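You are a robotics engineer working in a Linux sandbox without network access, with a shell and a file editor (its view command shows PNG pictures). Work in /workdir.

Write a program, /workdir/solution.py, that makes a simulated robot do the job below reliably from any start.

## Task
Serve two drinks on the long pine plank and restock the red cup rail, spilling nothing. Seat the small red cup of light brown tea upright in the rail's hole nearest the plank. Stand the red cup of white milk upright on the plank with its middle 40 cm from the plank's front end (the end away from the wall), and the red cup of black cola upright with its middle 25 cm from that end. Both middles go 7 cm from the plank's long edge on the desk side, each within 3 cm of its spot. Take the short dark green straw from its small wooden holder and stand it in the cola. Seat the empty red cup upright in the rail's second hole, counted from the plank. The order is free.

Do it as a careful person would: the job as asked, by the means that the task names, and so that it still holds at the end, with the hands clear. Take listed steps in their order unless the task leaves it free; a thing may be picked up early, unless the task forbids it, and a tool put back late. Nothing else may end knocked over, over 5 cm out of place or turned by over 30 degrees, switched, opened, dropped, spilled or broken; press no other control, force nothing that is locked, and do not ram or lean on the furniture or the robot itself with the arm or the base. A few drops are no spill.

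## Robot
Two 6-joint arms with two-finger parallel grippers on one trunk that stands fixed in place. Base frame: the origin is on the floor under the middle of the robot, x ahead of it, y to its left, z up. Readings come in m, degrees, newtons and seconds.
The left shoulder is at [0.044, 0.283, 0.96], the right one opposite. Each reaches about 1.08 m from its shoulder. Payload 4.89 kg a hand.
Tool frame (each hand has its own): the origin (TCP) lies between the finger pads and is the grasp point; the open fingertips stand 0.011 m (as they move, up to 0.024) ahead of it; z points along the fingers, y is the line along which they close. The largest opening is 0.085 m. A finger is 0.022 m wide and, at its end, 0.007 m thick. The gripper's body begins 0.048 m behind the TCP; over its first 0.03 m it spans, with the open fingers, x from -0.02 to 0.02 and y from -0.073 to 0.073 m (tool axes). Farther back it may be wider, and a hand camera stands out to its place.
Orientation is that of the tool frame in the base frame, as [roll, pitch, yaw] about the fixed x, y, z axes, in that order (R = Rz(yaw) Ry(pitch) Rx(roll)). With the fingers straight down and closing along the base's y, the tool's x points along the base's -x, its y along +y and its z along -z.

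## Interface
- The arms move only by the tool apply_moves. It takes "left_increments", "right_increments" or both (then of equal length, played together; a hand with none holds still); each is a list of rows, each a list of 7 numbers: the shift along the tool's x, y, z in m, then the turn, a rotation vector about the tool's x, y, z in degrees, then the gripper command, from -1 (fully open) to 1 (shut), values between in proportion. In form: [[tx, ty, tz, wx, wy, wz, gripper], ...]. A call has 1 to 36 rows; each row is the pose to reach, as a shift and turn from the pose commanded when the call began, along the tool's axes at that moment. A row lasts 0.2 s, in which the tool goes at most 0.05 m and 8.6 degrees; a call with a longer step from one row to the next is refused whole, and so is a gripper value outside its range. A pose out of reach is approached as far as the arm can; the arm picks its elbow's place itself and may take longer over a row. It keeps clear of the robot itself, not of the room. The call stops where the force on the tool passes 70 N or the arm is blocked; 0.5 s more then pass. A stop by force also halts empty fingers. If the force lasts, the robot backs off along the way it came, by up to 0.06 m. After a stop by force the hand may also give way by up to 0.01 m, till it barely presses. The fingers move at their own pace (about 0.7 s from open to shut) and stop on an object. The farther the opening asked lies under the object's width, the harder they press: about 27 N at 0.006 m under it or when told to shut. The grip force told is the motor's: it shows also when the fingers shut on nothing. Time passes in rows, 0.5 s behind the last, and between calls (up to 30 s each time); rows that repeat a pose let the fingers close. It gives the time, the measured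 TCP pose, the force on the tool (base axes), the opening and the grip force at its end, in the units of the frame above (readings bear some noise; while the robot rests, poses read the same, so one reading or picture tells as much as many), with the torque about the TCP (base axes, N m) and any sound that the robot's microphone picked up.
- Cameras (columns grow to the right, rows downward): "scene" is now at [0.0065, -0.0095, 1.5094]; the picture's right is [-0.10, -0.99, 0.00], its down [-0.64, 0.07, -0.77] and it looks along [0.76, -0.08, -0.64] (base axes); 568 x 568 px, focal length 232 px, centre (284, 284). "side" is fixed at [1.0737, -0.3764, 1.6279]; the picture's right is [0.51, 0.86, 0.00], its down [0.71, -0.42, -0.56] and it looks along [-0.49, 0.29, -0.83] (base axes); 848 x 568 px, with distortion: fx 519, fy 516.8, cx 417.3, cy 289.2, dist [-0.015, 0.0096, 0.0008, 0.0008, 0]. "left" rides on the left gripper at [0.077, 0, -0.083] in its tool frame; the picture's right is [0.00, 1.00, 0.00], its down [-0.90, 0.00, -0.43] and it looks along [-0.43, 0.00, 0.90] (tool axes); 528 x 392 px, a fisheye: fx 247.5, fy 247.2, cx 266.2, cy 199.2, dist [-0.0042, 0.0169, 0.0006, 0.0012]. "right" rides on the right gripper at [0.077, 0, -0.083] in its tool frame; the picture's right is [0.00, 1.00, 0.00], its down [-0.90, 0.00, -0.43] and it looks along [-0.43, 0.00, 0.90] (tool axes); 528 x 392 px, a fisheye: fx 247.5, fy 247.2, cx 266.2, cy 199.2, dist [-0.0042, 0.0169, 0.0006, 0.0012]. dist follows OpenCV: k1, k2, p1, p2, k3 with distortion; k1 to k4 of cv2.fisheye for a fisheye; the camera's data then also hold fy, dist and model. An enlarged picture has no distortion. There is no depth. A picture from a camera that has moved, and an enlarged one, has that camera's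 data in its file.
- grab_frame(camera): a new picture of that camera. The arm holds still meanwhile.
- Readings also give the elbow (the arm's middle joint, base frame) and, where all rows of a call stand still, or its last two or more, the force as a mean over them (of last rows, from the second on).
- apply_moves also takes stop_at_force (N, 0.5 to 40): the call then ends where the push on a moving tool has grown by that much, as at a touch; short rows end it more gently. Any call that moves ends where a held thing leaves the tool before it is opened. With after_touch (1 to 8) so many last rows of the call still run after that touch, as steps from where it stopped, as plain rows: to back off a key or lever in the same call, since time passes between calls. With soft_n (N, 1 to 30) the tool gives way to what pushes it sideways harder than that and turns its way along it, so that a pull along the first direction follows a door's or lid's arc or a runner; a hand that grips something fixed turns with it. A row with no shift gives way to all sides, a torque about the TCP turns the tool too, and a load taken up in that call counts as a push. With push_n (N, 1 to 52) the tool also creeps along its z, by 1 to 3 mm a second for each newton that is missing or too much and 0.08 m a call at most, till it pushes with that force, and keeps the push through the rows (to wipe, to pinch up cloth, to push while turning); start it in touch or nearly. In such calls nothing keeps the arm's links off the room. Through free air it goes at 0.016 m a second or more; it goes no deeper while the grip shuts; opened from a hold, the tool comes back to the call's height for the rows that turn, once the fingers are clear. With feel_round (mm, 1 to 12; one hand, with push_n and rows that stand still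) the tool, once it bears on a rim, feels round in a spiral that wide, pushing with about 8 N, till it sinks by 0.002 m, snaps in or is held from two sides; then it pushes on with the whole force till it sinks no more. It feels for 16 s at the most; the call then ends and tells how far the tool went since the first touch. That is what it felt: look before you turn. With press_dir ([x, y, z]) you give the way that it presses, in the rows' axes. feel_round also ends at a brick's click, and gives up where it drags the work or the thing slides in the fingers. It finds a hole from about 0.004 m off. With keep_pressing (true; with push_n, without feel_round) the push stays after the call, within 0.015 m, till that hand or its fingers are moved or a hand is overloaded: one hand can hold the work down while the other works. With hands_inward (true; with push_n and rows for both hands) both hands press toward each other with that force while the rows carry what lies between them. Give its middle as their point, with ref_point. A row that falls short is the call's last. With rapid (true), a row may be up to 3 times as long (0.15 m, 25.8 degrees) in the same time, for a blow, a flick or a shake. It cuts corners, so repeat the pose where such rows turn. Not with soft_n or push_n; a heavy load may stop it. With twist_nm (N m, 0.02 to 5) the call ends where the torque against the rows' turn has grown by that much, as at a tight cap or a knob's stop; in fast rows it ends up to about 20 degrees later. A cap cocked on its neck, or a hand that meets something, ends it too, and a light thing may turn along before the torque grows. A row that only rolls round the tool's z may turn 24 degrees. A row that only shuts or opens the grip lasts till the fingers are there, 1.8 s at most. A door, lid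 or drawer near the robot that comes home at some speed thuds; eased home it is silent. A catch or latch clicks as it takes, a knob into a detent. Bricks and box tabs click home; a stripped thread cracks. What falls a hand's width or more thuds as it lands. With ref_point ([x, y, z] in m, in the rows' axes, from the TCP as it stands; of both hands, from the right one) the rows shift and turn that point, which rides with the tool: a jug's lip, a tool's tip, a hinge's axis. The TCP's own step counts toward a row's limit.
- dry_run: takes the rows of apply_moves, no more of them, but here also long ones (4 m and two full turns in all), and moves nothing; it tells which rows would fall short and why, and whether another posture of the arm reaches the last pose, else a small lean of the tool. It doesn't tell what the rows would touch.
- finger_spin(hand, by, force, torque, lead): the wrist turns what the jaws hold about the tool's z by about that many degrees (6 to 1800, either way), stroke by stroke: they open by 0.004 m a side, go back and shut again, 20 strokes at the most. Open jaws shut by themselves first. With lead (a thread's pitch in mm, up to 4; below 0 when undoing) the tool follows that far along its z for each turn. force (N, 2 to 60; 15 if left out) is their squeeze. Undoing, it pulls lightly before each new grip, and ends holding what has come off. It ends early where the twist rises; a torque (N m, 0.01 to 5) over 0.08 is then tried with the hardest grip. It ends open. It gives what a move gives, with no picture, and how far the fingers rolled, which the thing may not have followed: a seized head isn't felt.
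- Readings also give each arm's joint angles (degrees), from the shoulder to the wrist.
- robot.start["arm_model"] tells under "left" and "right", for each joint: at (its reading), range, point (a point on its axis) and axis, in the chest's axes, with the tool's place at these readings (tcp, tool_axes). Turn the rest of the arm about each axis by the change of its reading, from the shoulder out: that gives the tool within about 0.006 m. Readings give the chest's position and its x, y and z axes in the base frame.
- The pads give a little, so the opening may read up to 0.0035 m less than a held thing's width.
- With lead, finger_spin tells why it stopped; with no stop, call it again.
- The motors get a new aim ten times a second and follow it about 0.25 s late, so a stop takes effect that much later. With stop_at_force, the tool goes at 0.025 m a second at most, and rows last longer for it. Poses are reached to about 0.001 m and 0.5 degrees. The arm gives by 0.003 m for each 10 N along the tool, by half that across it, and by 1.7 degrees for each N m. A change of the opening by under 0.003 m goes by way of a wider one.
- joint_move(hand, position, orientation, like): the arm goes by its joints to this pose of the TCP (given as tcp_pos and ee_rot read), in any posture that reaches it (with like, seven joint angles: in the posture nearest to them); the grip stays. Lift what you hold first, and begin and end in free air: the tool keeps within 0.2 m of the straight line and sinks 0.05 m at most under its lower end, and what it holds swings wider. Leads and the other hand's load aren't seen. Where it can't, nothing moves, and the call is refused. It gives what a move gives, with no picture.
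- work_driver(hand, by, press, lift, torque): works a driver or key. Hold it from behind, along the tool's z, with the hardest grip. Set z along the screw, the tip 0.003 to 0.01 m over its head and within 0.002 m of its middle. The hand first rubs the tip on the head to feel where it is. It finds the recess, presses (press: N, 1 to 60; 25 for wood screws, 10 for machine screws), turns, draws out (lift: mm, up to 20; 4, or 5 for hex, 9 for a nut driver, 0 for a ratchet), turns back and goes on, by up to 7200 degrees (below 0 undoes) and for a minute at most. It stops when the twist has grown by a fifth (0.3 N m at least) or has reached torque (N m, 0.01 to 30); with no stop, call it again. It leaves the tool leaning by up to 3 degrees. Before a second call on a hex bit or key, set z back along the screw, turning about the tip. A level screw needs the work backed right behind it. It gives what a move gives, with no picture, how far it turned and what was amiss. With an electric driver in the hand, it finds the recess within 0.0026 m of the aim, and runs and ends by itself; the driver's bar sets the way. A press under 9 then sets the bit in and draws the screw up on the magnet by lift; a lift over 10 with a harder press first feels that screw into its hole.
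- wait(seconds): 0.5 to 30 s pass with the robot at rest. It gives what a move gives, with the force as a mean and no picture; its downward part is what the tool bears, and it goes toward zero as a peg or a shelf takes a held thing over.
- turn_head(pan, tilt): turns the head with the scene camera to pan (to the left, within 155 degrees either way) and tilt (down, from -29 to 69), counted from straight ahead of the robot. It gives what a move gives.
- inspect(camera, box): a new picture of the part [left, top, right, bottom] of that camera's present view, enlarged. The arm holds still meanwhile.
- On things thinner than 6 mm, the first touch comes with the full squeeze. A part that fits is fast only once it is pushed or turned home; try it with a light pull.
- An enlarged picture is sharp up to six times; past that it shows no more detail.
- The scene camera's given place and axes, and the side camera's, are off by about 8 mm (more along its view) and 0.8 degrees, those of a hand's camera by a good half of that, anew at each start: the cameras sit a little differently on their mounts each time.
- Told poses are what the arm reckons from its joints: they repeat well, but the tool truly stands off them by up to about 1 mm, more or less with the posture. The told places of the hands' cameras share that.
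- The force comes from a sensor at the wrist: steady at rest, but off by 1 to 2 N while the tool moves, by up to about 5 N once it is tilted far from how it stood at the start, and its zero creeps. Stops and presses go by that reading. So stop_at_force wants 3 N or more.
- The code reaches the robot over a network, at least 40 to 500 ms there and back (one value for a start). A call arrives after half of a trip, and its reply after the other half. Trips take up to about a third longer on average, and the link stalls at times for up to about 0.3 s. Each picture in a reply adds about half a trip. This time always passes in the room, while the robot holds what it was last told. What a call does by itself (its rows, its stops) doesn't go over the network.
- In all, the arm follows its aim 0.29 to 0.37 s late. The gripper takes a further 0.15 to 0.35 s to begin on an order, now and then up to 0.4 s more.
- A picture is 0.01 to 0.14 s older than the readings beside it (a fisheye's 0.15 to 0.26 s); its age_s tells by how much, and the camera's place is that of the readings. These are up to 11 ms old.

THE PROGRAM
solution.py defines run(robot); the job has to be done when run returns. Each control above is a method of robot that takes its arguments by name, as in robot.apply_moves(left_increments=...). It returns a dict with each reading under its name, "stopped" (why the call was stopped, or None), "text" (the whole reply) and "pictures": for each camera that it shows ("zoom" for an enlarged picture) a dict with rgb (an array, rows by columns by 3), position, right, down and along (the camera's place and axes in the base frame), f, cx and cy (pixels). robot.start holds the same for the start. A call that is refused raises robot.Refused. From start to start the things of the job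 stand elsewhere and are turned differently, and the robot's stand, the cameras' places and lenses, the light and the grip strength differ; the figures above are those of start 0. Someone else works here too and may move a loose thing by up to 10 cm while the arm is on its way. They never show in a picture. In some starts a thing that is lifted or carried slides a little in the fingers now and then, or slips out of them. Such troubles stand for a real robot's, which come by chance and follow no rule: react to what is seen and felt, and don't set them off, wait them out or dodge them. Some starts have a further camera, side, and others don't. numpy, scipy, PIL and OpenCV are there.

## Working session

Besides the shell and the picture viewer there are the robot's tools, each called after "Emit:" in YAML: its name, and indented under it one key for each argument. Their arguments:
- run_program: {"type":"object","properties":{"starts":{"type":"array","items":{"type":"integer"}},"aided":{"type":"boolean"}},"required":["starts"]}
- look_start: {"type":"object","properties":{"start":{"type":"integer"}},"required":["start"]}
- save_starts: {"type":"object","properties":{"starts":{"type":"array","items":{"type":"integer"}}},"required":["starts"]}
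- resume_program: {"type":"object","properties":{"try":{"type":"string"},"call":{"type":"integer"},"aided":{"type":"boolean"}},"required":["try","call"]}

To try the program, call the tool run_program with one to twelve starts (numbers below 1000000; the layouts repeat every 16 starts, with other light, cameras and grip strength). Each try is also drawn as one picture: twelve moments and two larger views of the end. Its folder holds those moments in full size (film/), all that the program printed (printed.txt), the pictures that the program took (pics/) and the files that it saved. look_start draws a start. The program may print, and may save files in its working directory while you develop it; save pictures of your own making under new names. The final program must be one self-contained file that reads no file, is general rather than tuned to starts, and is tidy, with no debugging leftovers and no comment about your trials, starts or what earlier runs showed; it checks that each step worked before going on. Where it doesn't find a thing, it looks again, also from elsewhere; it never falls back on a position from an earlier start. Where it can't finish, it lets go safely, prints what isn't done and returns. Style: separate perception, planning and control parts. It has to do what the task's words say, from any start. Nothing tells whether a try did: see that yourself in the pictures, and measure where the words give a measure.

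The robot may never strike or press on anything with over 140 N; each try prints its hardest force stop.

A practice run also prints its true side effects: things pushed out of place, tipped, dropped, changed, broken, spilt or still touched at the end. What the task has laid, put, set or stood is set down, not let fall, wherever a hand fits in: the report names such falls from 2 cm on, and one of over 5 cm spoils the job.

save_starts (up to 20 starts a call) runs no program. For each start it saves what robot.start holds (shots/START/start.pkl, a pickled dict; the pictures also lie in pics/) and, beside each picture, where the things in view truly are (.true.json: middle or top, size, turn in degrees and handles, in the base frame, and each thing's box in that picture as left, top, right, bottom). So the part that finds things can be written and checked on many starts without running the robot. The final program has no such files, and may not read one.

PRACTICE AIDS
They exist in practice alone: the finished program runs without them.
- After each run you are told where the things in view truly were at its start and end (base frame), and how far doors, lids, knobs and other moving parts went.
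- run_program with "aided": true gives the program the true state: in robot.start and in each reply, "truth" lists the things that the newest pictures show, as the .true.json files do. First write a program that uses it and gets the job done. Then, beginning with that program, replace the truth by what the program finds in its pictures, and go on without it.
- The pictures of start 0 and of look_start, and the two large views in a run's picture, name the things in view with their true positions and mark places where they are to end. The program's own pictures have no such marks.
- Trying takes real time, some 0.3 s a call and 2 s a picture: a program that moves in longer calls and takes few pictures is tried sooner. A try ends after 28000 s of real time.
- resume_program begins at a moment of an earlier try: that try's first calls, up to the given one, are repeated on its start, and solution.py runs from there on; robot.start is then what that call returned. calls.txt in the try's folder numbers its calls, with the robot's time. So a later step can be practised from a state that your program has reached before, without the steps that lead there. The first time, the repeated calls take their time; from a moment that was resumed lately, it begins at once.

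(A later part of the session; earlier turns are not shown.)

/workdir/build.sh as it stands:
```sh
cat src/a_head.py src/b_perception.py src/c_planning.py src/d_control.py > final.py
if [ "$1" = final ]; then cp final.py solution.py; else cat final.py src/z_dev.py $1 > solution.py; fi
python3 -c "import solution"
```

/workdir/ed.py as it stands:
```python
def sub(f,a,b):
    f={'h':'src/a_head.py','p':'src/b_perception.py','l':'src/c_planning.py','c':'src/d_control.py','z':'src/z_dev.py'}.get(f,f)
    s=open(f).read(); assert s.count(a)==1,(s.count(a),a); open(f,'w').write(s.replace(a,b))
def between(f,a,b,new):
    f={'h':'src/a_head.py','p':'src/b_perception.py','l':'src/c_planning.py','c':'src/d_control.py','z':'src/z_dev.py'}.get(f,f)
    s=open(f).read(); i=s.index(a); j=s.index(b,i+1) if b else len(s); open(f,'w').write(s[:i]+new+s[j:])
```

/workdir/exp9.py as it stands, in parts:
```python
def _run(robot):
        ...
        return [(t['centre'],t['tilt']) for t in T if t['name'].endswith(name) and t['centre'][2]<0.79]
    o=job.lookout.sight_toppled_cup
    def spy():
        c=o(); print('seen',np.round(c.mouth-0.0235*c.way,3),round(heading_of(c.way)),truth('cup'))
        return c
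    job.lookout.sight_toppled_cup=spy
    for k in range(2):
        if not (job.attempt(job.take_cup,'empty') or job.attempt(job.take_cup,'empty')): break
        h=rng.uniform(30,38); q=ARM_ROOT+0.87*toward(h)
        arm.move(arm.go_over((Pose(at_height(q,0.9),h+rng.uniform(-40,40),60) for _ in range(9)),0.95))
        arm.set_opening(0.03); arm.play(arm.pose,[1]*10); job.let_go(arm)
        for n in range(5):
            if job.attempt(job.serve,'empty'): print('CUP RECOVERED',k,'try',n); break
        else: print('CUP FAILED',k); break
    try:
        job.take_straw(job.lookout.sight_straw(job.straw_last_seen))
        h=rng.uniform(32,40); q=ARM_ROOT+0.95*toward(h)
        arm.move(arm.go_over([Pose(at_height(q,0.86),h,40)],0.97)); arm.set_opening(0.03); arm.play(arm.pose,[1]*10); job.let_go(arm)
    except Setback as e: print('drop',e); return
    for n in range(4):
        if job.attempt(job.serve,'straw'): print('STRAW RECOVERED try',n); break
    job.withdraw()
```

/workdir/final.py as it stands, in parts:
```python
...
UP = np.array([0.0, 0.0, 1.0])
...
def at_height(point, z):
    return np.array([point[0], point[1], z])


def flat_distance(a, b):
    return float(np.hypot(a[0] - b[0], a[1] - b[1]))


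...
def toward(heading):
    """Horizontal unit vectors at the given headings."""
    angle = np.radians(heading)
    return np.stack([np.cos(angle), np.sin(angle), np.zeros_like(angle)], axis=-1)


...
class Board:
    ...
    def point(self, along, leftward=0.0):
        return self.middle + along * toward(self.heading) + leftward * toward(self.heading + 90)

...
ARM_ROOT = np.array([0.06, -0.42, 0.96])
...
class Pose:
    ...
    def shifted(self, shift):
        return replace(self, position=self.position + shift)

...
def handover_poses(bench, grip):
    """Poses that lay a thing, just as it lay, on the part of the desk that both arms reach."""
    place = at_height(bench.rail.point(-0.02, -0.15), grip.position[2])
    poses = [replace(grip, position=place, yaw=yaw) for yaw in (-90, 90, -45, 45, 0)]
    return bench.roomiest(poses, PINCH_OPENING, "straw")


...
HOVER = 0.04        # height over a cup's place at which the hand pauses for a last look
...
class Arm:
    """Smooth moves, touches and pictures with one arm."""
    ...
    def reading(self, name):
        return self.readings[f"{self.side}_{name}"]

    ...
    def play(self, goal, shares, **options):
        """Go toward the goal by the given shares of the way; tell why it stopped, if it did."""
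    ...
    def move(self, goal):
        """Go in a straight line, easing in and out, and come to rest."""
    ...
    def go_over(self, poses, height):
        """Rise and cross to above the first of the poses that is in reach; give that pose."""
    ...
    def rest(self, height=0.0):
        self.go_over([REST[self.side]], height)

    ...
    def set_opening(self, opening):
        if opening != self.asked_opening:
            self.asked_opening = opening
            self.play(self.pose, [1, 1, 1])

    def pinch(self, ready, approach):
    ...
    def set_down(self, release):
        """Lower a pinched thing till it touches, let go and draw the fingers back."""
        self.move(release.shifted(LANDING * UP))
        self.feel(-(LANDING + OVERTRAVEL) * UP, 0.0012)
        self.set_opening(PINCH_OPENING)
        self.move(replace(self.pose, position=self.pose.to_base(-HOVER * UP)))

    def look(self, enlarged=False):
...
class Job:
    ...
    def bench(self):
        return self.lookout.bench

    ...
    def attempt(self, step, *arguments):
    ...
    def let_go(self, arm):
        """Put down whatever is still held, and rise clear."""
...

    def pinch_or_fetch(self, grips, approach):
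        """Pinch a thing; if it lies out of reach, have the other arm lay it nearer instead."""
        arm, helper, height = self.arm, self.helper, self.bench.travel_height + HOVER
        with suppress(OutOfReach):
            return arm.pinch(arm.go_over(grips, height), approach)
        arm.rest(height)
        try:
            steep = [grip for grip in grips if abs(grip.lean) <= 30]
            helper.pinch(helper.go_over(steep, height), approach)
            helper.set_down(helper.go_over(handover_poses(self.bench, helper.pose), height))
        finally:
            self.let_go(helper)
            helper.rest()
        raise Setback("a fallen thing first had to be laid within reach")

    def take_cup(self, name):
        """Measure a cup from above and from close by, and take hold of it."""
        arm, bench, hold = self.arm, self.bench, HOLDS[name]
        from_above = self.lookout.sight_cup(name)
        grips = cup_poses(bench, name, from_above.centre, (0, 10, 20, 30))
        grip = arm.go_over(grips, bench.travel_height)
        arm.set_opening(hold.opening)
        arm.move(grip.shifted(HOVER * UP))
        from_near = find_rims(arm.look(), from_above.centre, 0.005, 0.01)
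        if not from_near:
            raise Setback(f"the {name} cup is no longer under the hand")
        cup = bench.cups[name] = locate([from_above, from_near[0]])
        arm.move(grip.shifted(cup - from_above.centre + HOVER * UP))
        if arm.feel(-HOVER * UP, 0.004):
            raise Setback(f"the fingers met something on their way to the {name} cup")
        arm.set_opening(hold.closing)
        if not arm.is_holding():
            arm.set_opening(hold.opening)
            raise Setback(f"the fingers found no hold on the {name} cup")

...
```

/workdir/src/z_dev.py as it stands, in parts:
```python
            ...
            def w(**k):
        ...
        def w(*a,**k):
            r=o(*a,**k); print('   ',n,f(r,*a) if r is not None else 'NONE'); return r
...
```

```bash
cd /workdir && for r in 033_start7 034_start7 035_start7 037_start7 037_start2 036_start2 037_start4 036_start10 036_start5 035_start3 035_start108 034_start111; do echo $r $(grep "find_slide\|find_held_foot" runs/$r/trace.txt | awk '{print $2 $3 $4}' | tr -d '\n'); done; grep -h "find_slide\|find_held" runs/021*/trace.txt | awk '{print $2 $3 $4}' | tr '\n' ' '
```

```text
033_start7 (0.5)(1.5)
034_start7 (0.5)(1.5)
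035_start7 (2.0)(2.0)
037_start7 (2.0)(2.0)(0.0)(-1.5)(-8.0)(-7.0)(1.5)(0.0)
037_start2 (0.5)(1.0)(-2.0)(-5.5)(-2.0)(-2.0)
036_start2 (0.0)(1.0)(3.0)(2.0)(5.0)(2.5)NONE(-1.0-0.20.0)(0.80.6-0.0)
037_start4 (1.0)(1.0)(-1.5)(-2.0)(-1.5)(-1.5)
036_start10 (0.0)(0.5)(-13.5)(-14.5)(-3.0)(-3.5)(-1.0)(0.5)(1.0-0.2-0.0)
036_start5 (0.0)(0.0)(-6.5)(-5.5)(-8.0)(-8.0)(-1.0)(-0.5)(-0.5-0.0-0.0)(3.42.90.0)
035_start3 (1.5)(2.0)
035_start108 (1.5)(0.0)
034_start111 (2.5)(2.0)
(1.0) (1.0) (-2.0) (-2.0) (-1.5) (-1.5) (1.0) (1.0) (0.2-0.21.5) (1.0) (1.0) (-2.5) (-2.5) (-1.0) (-2.0) (0.5) (1.0) (-0.20.21.0) (0.5) (1.0) (-1.0) (-1.0) (-1.0) (-1.5) (0.0) (0.0) (0.2-0.21.0) (2.5) (2.5) (-2.0) (-2.0) (-5.5) (-5.5) (-2.0) (-2.0) (0.2-0.2-1.0) (2.0) (2.0) (-1.0) (-2.5) (1.5) (0.5) (0.5) (-0.5) (-0.0-0.0-1.0) (1.0) (1.0) (-4.5) (-5.5) (-1.5) (-2.5) (-1.0) (-1.0) (-0.70.7-0.0) 
```

```bash
cd /workdir && cat > exp10.py <<'EOF'

def _run(robot):
    robot.start=dict(robot.start); robot.start['pictures']=robot.grab_frame(camera='left')['pictures']
    arm=Arm(robot,'left'); arm.asked_opening=0.024
    def truth(name='cup'):
        T=robot.grab_frame(camera='left')['truth']; T=T['things'] if isinstance(T,dict) else T
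        return [(t['centre'],t['tilt']) for t in T if t['name'].endswith(name) and flat_distance(t['centre'],arm.pose.position)<0.1]
    p=arm.pose; print(p.angles,truth()); arm.look()
    arm.set_opening(0.0075); arm.look()
    arm.move(p.shifted(0.01*UP))
    for c in (0.0075,0.0):
        arm.set_opening(c); w=[]
        for k in range(8):
            arm.play(arm.pose,[1]*10); w.append(f"{arm.reading('gripper_width')*1000:.1f}/{arm.reading('finger_force'):.0f}")
        print(c,*w,truth()); arm.look()
EOF
sh build.sh exp10.py; sed -n 404,409p runs/037_start7/calls.txt | cut -c1-150
```

```text
404 545.6 s apply_moves
405 548.8 s apply_moves
406 551.6 s apply_moves
407 553.3 s apply_moves
408 556.1 s apply_moves
409 556.2 s dry_run
```

Emit:
resume_program:
  try: "037_start7"
  call: 406
  aided: true

```text
start 7: the program ran to its end; ended at 603 s after 27 calls; force stops 0; side effects: cup is still touched; picture: runs/038_start7/film.png
truly, at the start (base frame, m): blue-marked cup middle [0.653, -0.19, 0.832], turned -112.0 degrees; fourth cup rail hole top [0.567, -0.115, 0.775], turned -90.0 degrees; cup middle [0.569, -0.022, 0.799], turned 10.0 degrees; serving plank top [0.8, -0.23, 0.808], turned -90.0 degrees; cup middle [0.563, 0.066, 0.799], turned -40.0 degrees; short stirring straw middle [0.671, 0.175, 0.791], turned -50.0 degrees; cup middle [0.731, 0.019, 0.774], turned -23.0 degrees; third cup rail hole top [0.569, -0.022, 0.775], turned -90.0 degrees; straw holder middle [0.668, 0.179, 0.764], turned -50.0 degrees
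truly, at the end (base frame, m): blue-marked cup middle [0.567, -0.116, 0.799], turned -113.0 degrees; fourth cup rail hole top [0.567, -0.115, 0.775], turned -90.0 degrees; cup middle [0.902, -0.23, 0.832], turned 12.0 degrees; serving plank top [0.8, -0.23, 0.808], turned -90.0 degrees; cup middle [0.753, -0.23, 0.832], turned -38.0 degrees; short stirring straw middle [0.671, 0.175, 0.791], turned -50.0 degrees; cup middle [0.79, 0.114, 0.78], turned 39.0 degrees; third cup rail hole top [0.569, -0.022, 0.775], turned -90.0 degrees; usb connector middle [0.888, 0.203, 0.755], turned -74.0 degrees; straw holder middle [0.668, 0.179, 0.764], turned -50.0 degrees; barrel connector middle [0.892, 0.248, 0.755], turned -115.0 degrees; glass bowl middle [1.115, 0.153, 0.793], turned -90.0 degrees; foam bowl middle [1.16, -0.055, 0.773], turned -90.0 degrees
truly, parts that move: tripod head knob turns from 0 (shut) to 270 (open) degrees: 0 at the start, 0 to 0 on the way, 0 at the end; tripod head plate turns from 0 (shut) to 180 (open) degrees: 0 at the start, 0 to 0 on the way, 0 at the end
[-84.64864068  30.30034213   0.25901836] [([0.787, 0.115, 0.77], 79)]
0.0075 10.3/8 10.3/7 10.3/7 10.3/8 10.3/8 10.3/7 10.3/7 10.3/7 [([0.79, 0.114, 0.78], 79)]
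0.0 10.3/37 10.3/38 10.3/37 10.3/37 10.3/37 10.3/37 10.3/37 10.1/37 [([0.79, 0.114, 0.78], 79)]
```

```bash
cd /workdir && cat > /tmp/e.py <<'EOF'
import sys; sys.path.insert(0,'/workdir')
from ed import *
sub('l','bench.rail.point(-0.02, -0.15), grip.position[2])','bench.rail.point(-0.02, -0.15), grip.position[2] + 0.004)')
between('c','    def pinch_or_fetch','    def take_cup','''    def pinch_or_fetch(self, grips, approach):
        """Pinch a thing; if it lies out of reach, have the other arm lay it nearer instead."""
        try:
            self.arm.pinch(self.arm.go_over(grips, self.bench.travel_height + HOVER), approach)
        except OutOfReach:
            self.fetch([grip for grip in grips if abs(grip.lean) <= 30], approach)
            raise

    def fetch(self, grips, approach):
        helper, height = self.helper, self.bench.travel_height
        self.arm.rest(height)
        try:
            helper.pinch(helper.go_over(grips, height), approach)
            helper.set_down(helper.go_over(handover_poses(self.bench, helper.pose), height))
        finally:
            self.let_go(helper)
            helper.rest()

''')
sub('exp9.py','q=ARM_ROOT+0.87*toward(h)','q=ARM_ROOT+0.84*toward(h)')
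sub('exp9.py','at_height(q,0.9),h+rng.uniform(-40,40),60)','at_height(q,0.86),h+rng.uniform(-40,40),55)')
sub('exp9.py',"for n in range(5):\n            if job.attempt(job.serve,'empty')","for n in range(4):\n            if job.attempt(job.serve,'empty')")
EOF
python3 /tmp/e.py; sh build.sh exp9.py
```

```text
(no output)
```

```bash
cd /workdir && ls runs | tail -3 && tail -40 solution.py | head -32 && grep -n "def fetch" -A12 solution.py
```

```text
037_start4
037_start7
038_start7
        G[n]=w
    spy('find_slide',lambda r,*a:mm([r])); spy('contents_of',lambda r,m:r+mm(m.centre))
    spy('calibrate_mount',lambda r,v,g:f'{mm(r[0])} {r[1]:.2f} {[len(x) for x in g]}'); spy('find_plank',lambda r,*a:f'{mm(r.middle)} {r.heading:.2f} {r.width:.4f}')
    spy('locate_straw',lambda r,b:f'{len(b)} {mm(r.tip)} {mm(r.foot)} tilt {np.degrees(np.arccos(r.way[2])):.1f}'); spy('find_held_foot',lambda r,v,s:mm(r-s.foot)); spy('straw_shows_in',lambda r,*a:r); spy('find_bar',lambda r,*a:mm(r.ends.ravel()))
    with contextlib.redirect_stdout(out):
        try: _run(P())
        except Exception: print('CRASH',traceback.format_exc())
    open('trace.txt','w').write(out.getvalue()); pickle.dump(log,open('log.pkl','wb'))
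    print('\n'.join(l[:150] for l in out.getvalue().splitlines() if not l.startswith(('#',' ')) or 'left the tool' in l or 'leant' in l or 'crack' in l))

def _run(robot):
    job=Job(robot); arm=job.arm
    job.helper.rest(); job.lookout.survey(); bench=job.bench
    job.straw_last_seen = bench.rail.point(bench.rail.length / 2, -0.1); job.find_holder()
    rng=np.random.default_rng(int(abs(arm.mount[0])*1e8))
    for n in ('tea','milk','cola'): job.attempt(job.serve,n) or job.attempt(job.serve,n)
    def truth(name):
        T=robot.grab_frame(camera='right')['truth']; T=T['things'] if isinstance(T,dict) else T
        return [(t['centre'],t['tilt']) for t in T if t['name'].endswith(name) and t['centre'][2]<0.79]
    o=job.lookout.sight_toppled_cup
    def spy():
        c=o(); print('seen',np.round(c.mouth-0.0235*c.way,3),round(heading_of(c.way)),truth('cup'))
        return c
    job.lookout.sight_toppled_cup=spy
    for k in range(2):
        if not (job.attempt(job.take_cup,'empty') or job.attempt(job.take_cup,'empty')): break
        h=rng.uniform(30,38); q=ARM_ROOT+0.84*toward(h)
        arm.move(arm.go_over((Pose(at_height(q,0.86),h+rng.uniform(-40,40),55) for _ in range(9)),0.95))
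        arm.set_opening(0.03); arm.play(arm.pose,[1]*10); job.let_go(arm)
        for n in range(4):
            if job.attempt(job.serve,'empty'): print('CUP RECOVERED',k,'try',n); break
        else: print('CUP FAILED',k); break
1236:    def fetch(self, grips, approach):
1237-        helper, height = self.helper, self.bench.travel_height
1238-        self.arm.rest(height)
1239-        try:
1240-            helper.pinch(helper.go_over(grips, height), approach)
1241-            helper.set_down(helper.go_over(handover_poses(self.bench, helper.pose), height))
1242-        finally:
1243-            self.let_go(helper)
1244-            helper.rest()
1245-
1246-    def take_cup(self, name):
1247-        """Measure a cup from above and from close by, and take hold of it."""
1248-        arm, bench, hold = self.arm, self.bench, HOLDS[name]
```

Emit:
run_program:
  starts: [4,6,8]
  aided: true

```text
start 4: the program ran to its end; ended at 1069 s after 758 calls; force stops 0; side effects: none; picture: runs/039_start4/film.png
truly, at the start (base frame, m): blue-marked cup middle [0.61, -0.164, 0.832], turned -146.0 degrees; fourth cup rail hole top [0.567, -0.065, 0.775], turned -90.0 degrees; cup middle [0.569, 0.028, 0.799], turned 10.0 degrees; serving plank top [0.8, -0.18, 0.808], turned -90.0 degrees; cup middle [0.563, 0.116, 0.799], turned -40.0 degrees; short stirring straw middle [0.671, 0.225, 0.791], turned -50.0 degrees; cup middle [0.743, 0.069, 0.774], turned -86.0 degrees; third cup rail hole top [0.569, 0.028, 0.775], turned -90.0 degrees; straw holder middle [0.668, 0.229, 0.764], turned -50.0 degrees
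truly, at the end (base frame, m): blue-marked cup middle [0.568, -0.066, 0.799], turned -145.0 degrees; fourth cup rail hole top [0.567, -0.065, 0.775], turned -90.0 degrees; cup middle [0.902, -0.181, 0.832], turned 12.0 degrees; serving plank top [0.8, -0.18, 0.808], turned -90.0 degrees; cup middle [0.752, -0.181, 0.832], turned -39.0 degrees; short stirring straw middle [0.756, -0.174, 0.843], turned 153.0 degrees; cup middle [0.843, 0.004, 0.77], turned -124.0 degrees; third cup rail hole top [0.569, 0.028, 0.775], turned -90.0 degrees
truly, parts that move: tripod head plate turns from 0 (shut) to 180 (open) degrees: 0 at the start, 0 to 0 on the way, 0 at the end; hole punch lever turns from 0 (shut) to 20 (open) degrees: -0 at the start, -0 to -0 on the way, -0 at the end; tripod head knob turns from 0 (shut) to 270 (open) degrees: 0 at the start, 0 to 0 on the way, 0 at the end
Setback: the empty cup is not standing anywhere in view.
seen [0.801 0.041 0.769] -53 [([0.803, 0.041, 0.77], 79)]
CUP RECOVERED 0 try 1
Setback: the empty cup is not standing anywhere in view.
seen [0.843 0.002 0.769] -28 [([0.843, 0.004, 0.77], 80)]
Setback: no clear pose is in reach.
Setback: the empty cup is not standing anywhere in view.
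seen [0.843 0.003 0.769] -25 [([0.843, 0.004, 0.77], 80)]
Setback: no clear pose is in reach.
Setback: the empty cup is not standing anywhere in view.
seen [0.843 0.002 0.769] -27 [([0.843, 0.004, 0.77], 80)]
Setback: no clear pose is in reach.
Setback: the empty cup is not standing anywhere in view.
CUP FAILED 1
Setback: no clear pose is in reach.
STRAW RECOVERED try 1

start 6: the program ran to its end; ended at 1198 s after 776 calls; force stops 0; side effects: none; picture: runs/039_start6/film.png
truly, at the start (base frame, m): blue-marked cup middle [0.649, -0.205, 0.832], turned -102.0 degrees; fourth cup rail hole top [0.567, -0.065, 0.775], turned -90.0 degrees; cup middle [0.569, 0.028, 0.799], turned 10.0 degrees; serving plank top [0.8, -0.18, 0.808], turned -90.0 degrees; cup middle [0.563, 0.116, 0.799], turned -40.0 degrees; short stirring straw middle [0.671, 0.225, 0.791], turned -50.0 degrees; cup middle [0.752, 0.087, 0.774], turned 172.0 degrees; third cup rail hole top [0.569, 0.028, 0.775], turned -90.0 degrees; straw holder middle [0.668, 0.229, 0.764], turned -50.0 degrees
truly, at the end (base frame, m): blue-marked cup middle [0.568, -0.066, 0.799], turned -102.0 degrees; fourth cup rail hole top [0.567, -0.065, 0.775], turned -90.0 degrees; cup middle [0.901, -0.181, 0.832], turned 11.0 degrees; serving plank top [0.8, -0.18, 0.808], turned -90.0 degrees; cup middle [0.752, -0.18, 0.832], turned -38.0 degrees; short stirring straw middle [0.754, -0.173, 0.843], turned 131.0 degrees; cup middle [0.568, 0.027, 0.799], turned -162.0 degrees; third cup rail hole top [0.569, 0.028, 0.775], turned -90.0 degrees
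truly, parts that move: tripod head knob turns from 0 (shut) to 270 (open) degrees: 0 at the start, 0 to 0 on the way, 0 at the end; tripod head plate turns from 0 (shut) to 180 (open) degrees: 0 at the start, 0 to 0 on the way, 0 at the end; hole punch lever turns from 0 (shut) to 20 (open) degrees: -0 at the start, -0 to -0 on the way, -0 at the end
Setback: the empty cup is not standing anywhere in view.
seen [0.772 0.157 0.769] 84 [([0.773, 0.154, 0.77], 79)]
Setback: no clear pose is in reach.
Setback: the empty cup is not standing anywhere in view.
seen [0.705 0.03  0.769] 106 [([0.705, 0.029, 0.77], 79)]
CUP RECOVERED 0 try 2
Setback: the empty cup is not standing anywhere in view.
seen [0.825 0.171 0.769] 45 [([0.821, 0.167, 0.77], 79)]
Setback: no clear pose is in reach.
Setback: the empty cup is not standing anywhere in view.
seen [0.734 0.027 0.769] 70 [([0.734, 0.026, 0.77], 79)]
CUP RECOVERED 1 try 2
Setback: no clear pose is in reach.
STRAW RECOVERED try 1

start 8: the program ran to its end; ended at 766 s after 516 calls; force stops 0; side effects: none; picture: runs/039_start8/film.png
truly, at the start (base frame, m): blue-marked cup middle [0.633, -0.154, 0.832], turned 148.0 degrees; fourth cup rail hole top [0.567, -0.065, 0.775], turned -90.0 degrees; cup middle [0.569, 0.028, 0.799], turned 10.0 degrees; serving plank top [0.8, -0.18, 0.808], turned -90.0 degrees; cup middle [0.563, 0.116, 0.799], turned -40.0 degrees; short stirring straw middle [0.671, 0.225, 0.791], turned -50.0 degrees; cup middle [0.72, 0.084, 0.774], turned -58.0 degrees; third cup rail hole top [0.569, 0.028, 0.775], turned -90.0 degrees; straw holder middle [0.668, 0.229, 0.764], turned -50.0 degrees
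truly, at the end (base frame, m): blue-marked cup middle [0.567, -0.066, 0.799], turned 147.0 degrees; fourth cup rail hole top [0.567, -0.065, 0.775], turned -90.0 degrees; cup middle [0.901, -0.18, 0.832], turned 12.0 degrees; serving plank top [0.8, -0.18, 0.808], turned -90.0 degrees; cup middle [0.752, -0.18, 0.832], turned -38.0 degrees; short stirring straw middle [0.755, -0.173, 0.843], turned -167.0 degrees; cup middle [0.569, 0.028, 0.799], turned 140.0 degrees; third cup rail hole top [0.569, 0.028, 0.775], turned -90.0 degrees
truly, parts that move: tripod head knob turns from 0 (shut) to 270 (open) degrees: 0 at the start, 0 to 0 on the way, 0 at the end; tripod head plate turns from 0 (shut) to 180 (open) degrees: 0 at the start, 0 to 0 on the way, 0 at the end; hole punch lever turns from 0 (shut) to 20 (open) degrees: -0 at the start, -0 to -0 on the way, -0 at the end
CUP RECOVERED 0 try 0
Setback: the empty cup is not standing anywhere in view.
seen [0.698 0.114 0.767] 140 [([0.698, 0.115, 0.77], 79)]
CUP RECOVERED 1 try 1
Setback: the fingers closed on nothing.
Setback: no clear pose is in reach.
STRAW RECOVERED try 2
```

```bash
cd /workdir && grep -v "pic\|  dry" runs/039_start8/trace.txt | grep -B14 "closed on nothing" | cut -c1-190; grep locate_straw runs/039_start8/trace.txt; sh build.sh
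```

```text
#398 560s serve_straw>sight_straw>measure_straw>move (773.9 153.9 897.4) w74.8 f0.1 F[0.8, -0.5, -0.3] J[29, 55, 0, 50, 126, 86, -8]  
    find_bar (807.8 172.3 778.8 762.2 136.3 778.8)
    locate_straw 3 (824.7 184.5 753.3) (769.7 141.1 753.0) tilt 89.8
#400 562s serve_straw>take_straw>pinch_or_fetch>move (773.4 154.0 966.5) w74.8 f0.1 F[0.5, -0.6, -0.7] J[29, 52, 0, 45, 118, 86, -8]  
#408 569s pinch_or_fetch>fetch>rest>move (419.2 -520.4 1148.1) w74.8 f0.1 F[-0.3, -0.6, 0.2] J[-36, -19, 0, 105, 85, 89, -36]  
#409 570s pinch_or_fetch>fetch>rest>move (420.1 -520.3 1150.4) w74.8 f0.0 F[0.2, -0.4, -0.1] J[-36, -19, 0, 104, 85, 89, -36]  
#411 577s take_straw>pinch_or_fetch>fetch>move L(772.8 144.0 926.3) w85.2 f0.0 F[0.3, 0.2, 0.3] J[11, 40, 0, 66, 106, 89, -130]  
#412 579s pinch_or_fetch>fetch>pinch>set_opening L(772.8 144.0 926.3) w24.0 f0.0 F[0.4, 0.2, 0.5] J[11, 40, 0, 66, 106, 89, -130]  
#413 582s pinch_or_fetch>fetch>pinch>move L(772.8 144.0 802.7) w24.0 f0.1 F[0.3, -0.4, 0.7] J[11, 48, 0, 72, 120, 89, -130]  
#414 586s pinch_or_fetch>fetch>pinch>feel L(772.7 143.7 773.1) w24.4 f0.0 F[0.3, -0.6, 1.2] J[11, 50, 0, 73, 123, 89, -130] STOP stopped in row 16 (left hand): the force on the tool changed 
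#415 587s pinch_or_fetch>fetch>pinch>set_opening L(772.7 143.7 773.1) w0.0 f26.0 F[0.1, -0.5, -0.1] J[11, 50, 0, 73, 123, 89, -130]  
#416 589s pinch_or_fetch>fetch>pinch>set_opening L(772.6 143.7 773.1) w24.0 f0.1 F[0.4, -0.1, 0.5] J[11, 50, 0, 73, 123, 89, -130]  
#417 592s pinch_or_fetch>fetch>let_go>move L(772.8 143.5 926.2) w24.0 f0.1 F[0.3, 0.1, 0.5] J[11, 40, 0, 65, 106, 89, -130]  
#419 599s pinch_or_fetch>fetch>rest>move L(419.7 519.8 1150.6) w24.0 f0.0 F[0.3, -0.1, 0.6] J[-36, -19, 0, 104, 85, 90, -36]  
Setback: the fingers closed on nothing.
    locate_straw 3 (671.0 225.6 826.8) (671.0 225.4 756.8) tilt 0.2
    locate_straw 3 (670.8 225.8 827.3) (670.8 225.6 757.3) tilt 0.1
    locate_straw 3 (824.7 184.5 753.3) (769.7 141.1 753.0) tilt 89.8
    locate_straw 3 (880.1 114.8 753.8) (825.1 71.4 753.5) tilt 89.8
    locate_straw 3 (721.3 63.8 753.8) (722.0 133.8 753.5) tilt 89.7
```

Emit:
run_program:
  starts: [118,119,120,121,122,123,124,125,126,127]

```text
start 118: the program ran to its end; ended at 369 s after 243 calls; force stops 0; side effects: none; picture: runs/040_start118/film.png
truly, at the start (base frame, m): blue-marked cup middle [0.649, -0.205, 0.832], turned -102.0 degrees; fourth cup rail hole top [0.567, -0.065, 0.775], turned -90.0 degrees; cup middle [0.569, 0.028, 0.799], turned 10.0 degrees; serving plank top [0.8, -0.18, 0.808], turned -90.0 degrees; cup middle [0.563, 0.116, 0.799], turned -40.0 degrees; short stirring straw middle [0.671, 0.225, 0.791], turned -50.0 degrees; cup middle [0.752, 0.087, 0.774], turned 172.0 degrees; third cup rail hole top [0.569, 0.028, 0.775], turned -90.0 degrees; straw holder middle [0.668, 0.229, 0.764], turned -50.0 degrees
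truly, at the end (base frame, m): blue-marked cup middle [0.566, -0.066, 0.799], turned -93.0 degrees; fourth cup rail hole top [0.567, -0.065, 0.775], turned -90.0 degrees; cup middle [0.901, -0.18, 0.832], turned 10.0 degrees; serving plank top [0.8, -0.18, 0.808], turned -90.0 degrees; cup middle [0.751, -0.18, 0.832], turned -39.0 degrees; short stirring straw middle [0.748, -0.187, 0.843], turned -28.0 degrees; cup middle [0.568, 0.026, 0.799], turned 172.0 degrees; third cup rail hole top [0.569, 0.028, 0.775], turned -90.0 degrees
truly, parts that move: tripod head knob turns from 0 (shut) to 270 (open) degrees: 0 at the start, 0 to 0 on the way, 0 at the end; tripod head plate turns from 0 (shut) to 180 (open) degrees: 0 at the start, 0 to 0 on the way, 0 at the end; hole punch lever turns from 0 (shut) to 20 (open) degrees: -0 at the start, -0 to -0 on the way, -0 at the end
All done.

start 119: the program ran to its end; ended at 381 s after 238 calls; force stops 0; side effects: none; picture: runs/040_start119/film.png
truly, at the start (base frame, m): blue-marked cup middle [0.653, -0.19, 0.832], turned -112.0 degrees; fourth cup rail hole top [0.567, -0.115, 0.775], turned -90.0 degrees; cup middle [0.569, -0.022, 0.799], turned 10.0 degrees; serving plank top [0.8, -0.23, 0.808], turned -90.0 degrees; cup middle [0.563, 0.066, 0.799], turned -40.0 degrees; short stirring straw middle [0.671, 0.175, 0.791], turned -50.0 degrees; cup middle [0.731, 0.019, 0.774], turned -23.0 degrees; third cup rail hole top [0.569, -0.022, 0.775], turned -90.0 degrees; straw holder middle [0.668, 0.179, 0.764], turned -50.0 degrees; usb connector middle [0.888, 0.203, 0.755], turned -74.0 degrees; barrel connector middle [0.892, 0.248, 0.755], turned -115.0 degrees
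truly, at the end (base frame, m): blue-marked cup middle [0.567, -0.116, 0.799], turned -113.0 degrees; fourth cup rail hole top [0.567, -0.115, 0.775], turned -90.0 degrees; cup middle [0.901, -0.23, 0.832], turned 11.0 degrees; serving plank top [0.8, -0.23, 0.808], turned -90.0 degrees; cup middle [0.751, -0.23, 0.832], turned -38.0 degrees; short stirring straw middle [0.751, -0.229, 0.847], turned -38.0 degrees; cup middle [0.569, -0.022, 0.799], turned -18.0 degrees; third cup rail hole top [0.569, -0.022, 0.775], turned -90.0 degrees
truly, parts that move: tripod head knob turns from 0 (shut) to 270 (open) degrees: 0 at the start, 0 to 0 on the way, 0 at the end; tripod head plate turns from 0 (shut) to 180 (open) degrees: 0 at the start, 0 to 0 on the way, 0 at the end; binder cover turns from 0 (shut) to 175 (open) degrees: -0 at the start, -0 to -0 on the way, -0 at the end
All done.

start 120: the program ran to its end; ended at 470 s after 275 calls; force stops 0; side effects: none; picture: runs/040_start120/film.png
truly, at the start (base frame, m): blue-marked cup middle [0.633, -0.154, 0.832], turned 148.0 degrees; fourth cup rail hole top [0.567, -0.065, 0.775], turned -90.0 degrees; cup middle [0.569, 0.028, 0.799], turned 10.0 degrees; serving plank top [0.8, -0.18, 0.808], turned -90.0 degrees; cup middle [0.563, 0.116, 0.799], turned -40.0 degrees; short stirring straw middle [0.671, 0.225, 0.791], turned -50.0 degrees; cup middle [0.72, 0.084, 0.774], turned -58.0 degrees; third cup rail hole top [0.569, 0.028, 0.775], turned -90.0 degrees; straw holder middle [0.668, 0.229, 0.764], turned -50.0 degrees; usb connector middle [0.888, 0.253, 0.755], turned -74.0 degrees; barrel connector middle [0.892, 0.298, 0.755], turned -115.0 degrees
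truly, at the end (base frame, m): blue-marked cup middle [0.567, -0.066, 0.799], turned 144.0 degrees; fourth cup rail hole top [0.567, -0.065, 0.775], turned -90.0 degrees; cup middle [0.901, -0.18, 0.832], turned 12.0 degrees; serving plank top [0.8, -0.18, 0.808], turned -90.0 degrees; cup middle [0.752, -0.181, 0.832], turned -39.0 degrees; short stirring straw middle [0.746, -0.185, 0.843], turned -45.0 degrees; cup middle [0.569, 0.028, 0.799], turned -58.0 degrees; third cup rail hole top [0.569, 0.028, 0.775], turned -90.0 degrees
truly, parts that move: hole punch lever turns from 0 (shut) to 20 (open) degrees: -0 at the start, -0 to -0 on the way, -0 at the end; tripod head knob turns from 0 (shut) to 270 (open) degrees: 0 at the start, 0 to 0 on the way, 0 at the end; tripod head plate turns from 0 (shut) to 180 (open) degrees: 0 at the start, 0 to 0 on the way, 0 at the end; binder cover turns from 0 (shut) to 175 (open) degrees: -0 at the start, -0 to -0 on the way, -0 at the end
Setback: the empty cup is no longer under the hand.
All done.

start 121: the program ran to its end; ended at 375 s after 241 calls; force stops 0; side effects: none; picture: runs/040_start121/film.png
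truly, at the start (base frame, m): blue-marked cup middle [0.537, -0.159, 0.832], turned -142.0 degrees; fourth cup rail hole top [0.467, -0.015, 0.775], turned -90.0 degrees; cup middle [0.469, 0.078, 0.799], turned 10.0 degrees; serving plank top [0.7, -0.13, 0.808], turned -90.0 degrees; cup middle [0.463, 0.166, 0.799], turned -40.0 degrees; short stirring straw middle [0.571, 0.275, 0.791], turned -50.0 degrees; cup middle [0.694, 0.112, 0.774], turned -129.0 degrees; third cup rail hole top [0.469, 0.078, 0.775], turned -90.0 degrees; straw holder middle [0.568, 0.279, 0.764], turned -50.0 degrees; usb connector middle [0.788, 0.303, 0.755], turned -74.0 degrees; tripod head knob middle [0.973, -0.282, 0.803], turned to 0.0 degrees (shut 0.0, open 270.0); barrel connector middle [0.792, 0.348, 0.755], turned -115.0 degrees; tripod head plate middle [0.996, -0.345, 0.833], turned to 0.0 degrees (shut 0.0, open 180.0); tripod head middle [0.985, -0.324, 0.815], turned -94.0 degrees; spoon rest middle [1.042, -0.121, 0.834], turned -107.0 degrees; measuring spoon middle [1.044, -0.069, 0.859], turned 86.0 degrees
truly, at the end (base frame, m): blue-marked cup middle [0.468, -0.016, 0.799], turned -142.0 degrees; fourth cup rail hole top [0.467, -0.015, 0.775], turned -90.0 degrees; cup middle [0.802, -0.131, 0.832], turned 12.0 degrees; serving plank top [0.7, -0.13, 0.808], turned -90.0 degrees; cup middle [0.652, -0.13, 0.832], turned -36.0 degrees; short stirring straw middle [0.656, -0.137, 0.843], turned -22.0 degrees; cup middle [0.469, 0.077, 0.799], turned -126.0 degrees; third cup rail hole top [0.469, 0.078, 0.775], turned -90.0 degrees
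truly, parts that move: tripod head knob turns from 0 (shut) to 270 (open) degrees: 0 at the start, 0 to 0 on the way, 0 at the end; tripod head plate turns from 0 (shut) to 180 (open) degrees: 0 at the start, 0 to 0 on the way, 0 at the end
All done.

start 122: the program ran to its end; ended at 381 s after 230 calls; force stops 0; side effects: none; picture: runs/040_start122/film.png
truly, at the start (base frame, m): blue-marked cup middle [0.603, -0.131, 0.832], turned 95.0 degrees; fourth cup rail hole top [0.517, -0.065, 0.775], turned -90.0 degrees; cup middle [0.519, 0.028, 0.799], turned 10.0 degrees; serving plank top [0.75, -0.18, 0.808], turned -90.0 degrees; cup middle [0.513, 0.116, 0.799], turned -40.0 degrees; short stirring straw middle [0.621, 0.225, 0.791], turned -50.0 degrees; cup middle [0.752, 0.062, 0.774], turned 93.0 degrees; third cup rail hole top [0.519, 0.028, 0.775], turned -90.0 degrees; straw holder middle [0.618, 0.229, 0.764], turned -50.0 degrees; barrel connector middle [0.842, 0.298, 0.755], turned -115.0 degrees; usb connector middle [0.838, 0.253, 0.755], turned -74.0 degrees
truly, at the end (base frame, m): blue-marked cup middle [0.517, -0.066, 0.799], turned 94.0 degrees; fourth cup rail hole top [0.517, -0.065, 0.775], turned -90.0 degrees; cup middle [0.851, -0.18, 0.832], turned 11.0 degrees; serving plank top [0.75, -0.18, 0.808], turned -90.0 degrees; cup middle [0.702, -0.18, 0.832], turned -39.0 degrees; short stirring straw middle [0.702, -0.18, 0.847], turned -38.0 degrees; cup middle [0.518, 0.027, 0.799], turned 95.0 degrees; third cup rail hole top [0.519, 0.028, 0.775], turned -90.0 degrees
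truly, parts that move: tripod head knob turns from 0 (shut) to 270 (open) degrees: 0 at the start, 0 to 0 on the way, 0 at the end; tripod head plate turns from 0 (shut) to 180 (open) degrees: 0 at the start, 0 to 0 on the way, 0 at the end
All done.

start 123: the program ran to its end; ended at 350 s after 230 calls; force stops 0; side effects: none; picture: runs/040_start123/film.png
truly, at the start (base frame, m): blue-marked cup middle [0.552, -0.151, 0.832], turned 0.0 degrees; fourth cup rail hole top [0.467, -0.065, 0.775], turned -90.0 degrees; cup middle [0.469, 0.028, 0.799], turned 10.0 degrees; serving plank top [0.7, -0.18, 0.808], turned -90.0 degrees; cup middle [0.463, 0.116, 0.799], turned -40.0 degrees; short stirring straw middle [0.571, 0.225, 0.791], turned -50.0 degrees; cup middle [0.626, 0.055, 0.774], turned 26.0 degrees; third cup rail hole top [0.469, 0.028, 0.775], turned -90.0 degrees; straw holder middle [0.568, 0.229, 0.764], turned -50.0 degrees; tripod head knob middle [0.973, -0.332, 0.803], turned to 0.0 degrees (shut 0.0, open 270.0)
truly, at the end (base frame, m): blue-marked cup middle [0.467, -0.065, 0.799], turned 0.0 degrees; fourth cup rail hole top [0.467, -0.065, 0.775], turned -90.0 degrees; cup middle [0.802, -0.179, 0.832], turned 11.0 degrees; serving plank top [0.7, -0.18, 0.808], turned -90.0 degrees; cup middle [0.651, -0.18, 0.832], turned -38.0 degrees; short stirring straw middle [0.657, -0.175, 0.843], turned -84.0 degrees; cup middle [0.469, 0.029, 0.799], turned 30.0 degrees; third cup rail hole top [0.469, 0.028, 0.775], turned -90.0 degrees
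truly, parts that move: tripod head knob turns from 0 (shut) to 270 (open) degrees: 0 at the start, 0 to 0 on the way, 0 at the end; tripod head plate turns from 0 (shut) to 180 (open) degrees: 0 at the start, 0 to 0 on the way, 0 at the end
All done.

start 124: the program ran to its end; ended at 466 s after 231 calls; force stops 0; side effects: none; picture: runs/040_start124/film.png
truly, at the start (base frame, m): blue-marked cup middle [0.587, -0.209, 0.832], turned -142.0 degrees; fourth cup rail hole top [0.517, -0.065, 0.775], turned -90.0 degrees; cup middle [0.519, 0.028, 0.799], turned 10.0 degrees; serving plank top [0.75, -0.18, 0.808], turned -90.0 degrees; cup middle [0.513, 0.116, 0.799], turned -40.0 degrees; short stirring straw middle [0.621, 0.225, 0.791], turned -50.0 degrees; cup middle [0.68, 0.082, 0.774], turned 46.0 degrees; third cup rail hole top [0.519, 0.028, 0.775], turned -90.0 degrees; straw holder middle [0.618, 0.229, 0.764], turned -50.0 degrees; usb connector middle [0.838, 0.253, 0.755], turned -74.0 degrees; barrel connector middle [0.842, 0.298, 0.755], turned -115.0 degrees
truly, at the end (base frame, m): blue-marked cup middle [0.516, -0.066, 0.799], turned -142.0 degrees; fourth cup rail hole top [0.517, -0.065, 0.775], turned -90.0 degrees; cup middle [0.852, -0.18, 0.832], turned 12.0 degrees; serving plank top [0.75, -0.18, 0.808], turned -90.0 degrees; cup middle [0.702, -0.18, 0.832], turned -39.0 degrees; short stirring straw middle [0.702, -0.188, 0.843], turned -30.0 degrees; cup middle [0.519, 0.029, 0.799], turned 41.0 degrees; third cup rail hole top [0.519, 0.028, 0.775], turned -90.0 degrees
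truly, parts that move: tripod head knob turns from 0 (shut) to 270 (open) degrees: 0 at the start, 0 to 0 on the way, 0 at the end; tripod head plate turns from 0 (shut) to 180 (open) degrees: 0 at the start, 0 to 0 on the way, 0 at the end
All done.

start 125: the program ran to its end; ended at 385 s after 245 calls; force stops 0; side effects: none; picture: runs/040_start125/film.png
truly, at the start (base frame, m): blue-marked cup middle [0.637, -0.209, 0.832], turned -142.0 degrees; fourth cup rail hole top [0.567, -0.065, 0.775], turned -90.0 degrees; cup middle [0.569, 0.028, 0.799], turned 10.0 degrees; serving plank top [0.8, -0.18, 0.808], turned -90.0 degrees; cup middle [0.563, 0.116, 0.799], turned -40.0 degrees; short stirring straw middle [0.671, 0.225, 0.791], turned -50.0 degrees; cup middle [0.754, 0.083, 0.774], turned -79.0 degrees; third cup rail hole top [0.569, 0.028, 0.775], turned -90.0 degrees; straw holder middle [0.668, 0.229, 0.764], turned -50.0 degrees
truly, at the end (base frame, m): blue-marked cup middle [0.567, -0.066, 0.799], turned -142.0 degrees; fourth cup rail hole top [0.567, -0.065, 0.775], turned -90.0 degrees; cup middle [0.901, -0.18, 0.832], turned 10.0 degrees; serving plank top [0.8, -0.18, 0.808], turned -90.0 degrees; cup middle [0.751, -0.18, 0.832], turned -38.0 degrees; short stirring straw middle [0.752, -0.18, 0.847], turned -37.0 degrees; cup middle [0.57, 0.027, 0.799], turned -77.0 degrees; third cup rail hole top [0.569, 0.028, 0.775], turned -90.0 degrees
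truly, parts that move: tripod head knob turns from 0 (shut) to 270 (open) degrees: 0 at the start, 0 to 0 on the way, 0 at the end; tripod head plate turns from 0 (shut) to 180 (open) degrees: 0 at the start, 0 to 0 on the way, 0 at the end; hole punch lever turns from 0 (shut) to 20 (open) degrees: -0 at the start, -0 to -0 on the way, -0 at the end
All done.

start 126: the program ran to its end; ended at 396 s after 230 calls; force stops 0; side effects: none; picture: runs/040_start126/film.png
truly, at the start (base frame, m): blue-marked cup middle [0.581, -0.221, 0.832], turned -115.0 degrees; fourth cup rail hole top [0.517, -0.065, 0.775], turned -90.0 degrees; cup middle [0.519, 0.028, 0.799], turned 10.0 degrees; serving plank top [0.75, -0.18, 0.808], turned -90.0 degrees; cup middle [0.513, 0.116, 0.799], turned -40.0 degrees; short stirring straw middle [0.621, 0.225, 0.791], turned -50.0 degrees; cup middle [0.716, 0.062, 0.774], turned -23.0 degrees; third cup rail hole top [0.519, 0.028, 0.775], turned -90.0 degrees; straw holder middle [0.618, 0.229, 0.764], turned -50.0 degrees
truly, at the end (base frame, m): blue-marked cup middle [0.517, -0.065, 0.799], turned -116.0 degrees; fourth cup rail hole top [0.517, -0.065, 0.775], turned -90.0 degrees; cup middle [0.851, -0.181, 0.832], turned 12.0 degrees; serving plank top [0.75, -0.18, 0.808], turned -90.0 degrees; cup middle [0.703, -0.181, 0.832], turned -39.0 degrees; short stirring straw middle [0.702, -0.18, 0.847], turned -38.0 degrees; cup middle [0.52, 0.027, 0.799], turned -19.0 degrees; third cup rail hole top [0.519, 0.028, 0.775], turned -90.0 degrees
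truly, parts that move: tripod head knob turns from 0 (shut) to 270 (open) degrees: 0 at the start, 0 to 0 on the way, 0 at the end; tripod head plate turns from 0 (shut) to 180 (open) degrees: 0 at the start, 0 to 0 on the way, 0 at the end
All done.

start 127: the program ran to its end; ended at 417 s after 234 calls; force stops 0; side effects: none; picture: runs/040_start127/film.png
truly, at the start (base frame, m): blue-marked cup middle [0.542, -0.143, 0.832], turned 74.0 degrees; fourth cup rail hole top [0.467, -0.065, 0.775], turned -90.0 degrees; cup middle [0.469, 0.028, 0.799], turned 10.0 degrees; serving plank top [0.7, -0.18, 0.808], turned -90.0 degrees; cup middle [0.463, 0.116, 0.799], turned -40.0 degrees; short stirring straw middle [0.571, 0.225, 0.791], turned -50.0 degrees; cup middle [0.68, 0.07, 0.774], turned -90.0 degrees; third cup rail hole top [0.469, 0.028, 0.775], turned -90.0 degrees; straw holder middle [0.568, 0.229, 0.764], turned -50.0 degrees; usb connector middle [0.788, 0.253, 0.755], turned -74.0 degrees
truly, at the end (base frame, m): blue-marked cup middle [0.467, -0.065, 0.799], turned 74.0 degrees; fourth cup rail hole top [0.467, -0.065, 0.775], turned -90.0 degrees; cup middle [0.802, -0.181, 0.832], turned 12.0 degrees; serving plank top [0.7, -0.18, 0.808], turned -90.0 degrees; cup middle [0.653, -0.18, 0.832], turned -39.0 degrees; short stirring straw middle [0.646, -0.184, 0.843], turned -25.0 degrees; cup middle [0.47, 0.028, 0.799], turned -89.0 degrees; third cup rail hole top [0.469, 0.028, 0.775], turned -90.0 degrees
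truly, parts that move: tripod head knob turns from 0 (shut) to 270 (open) degrees: 0 at the start, 0 to 0 on the way, 0 at the end; tripod head plate turns from 0 (shut) to 180 (open) degrees: 0 at the start, 0 to 0 on the way, 0 at the end
All done.
```

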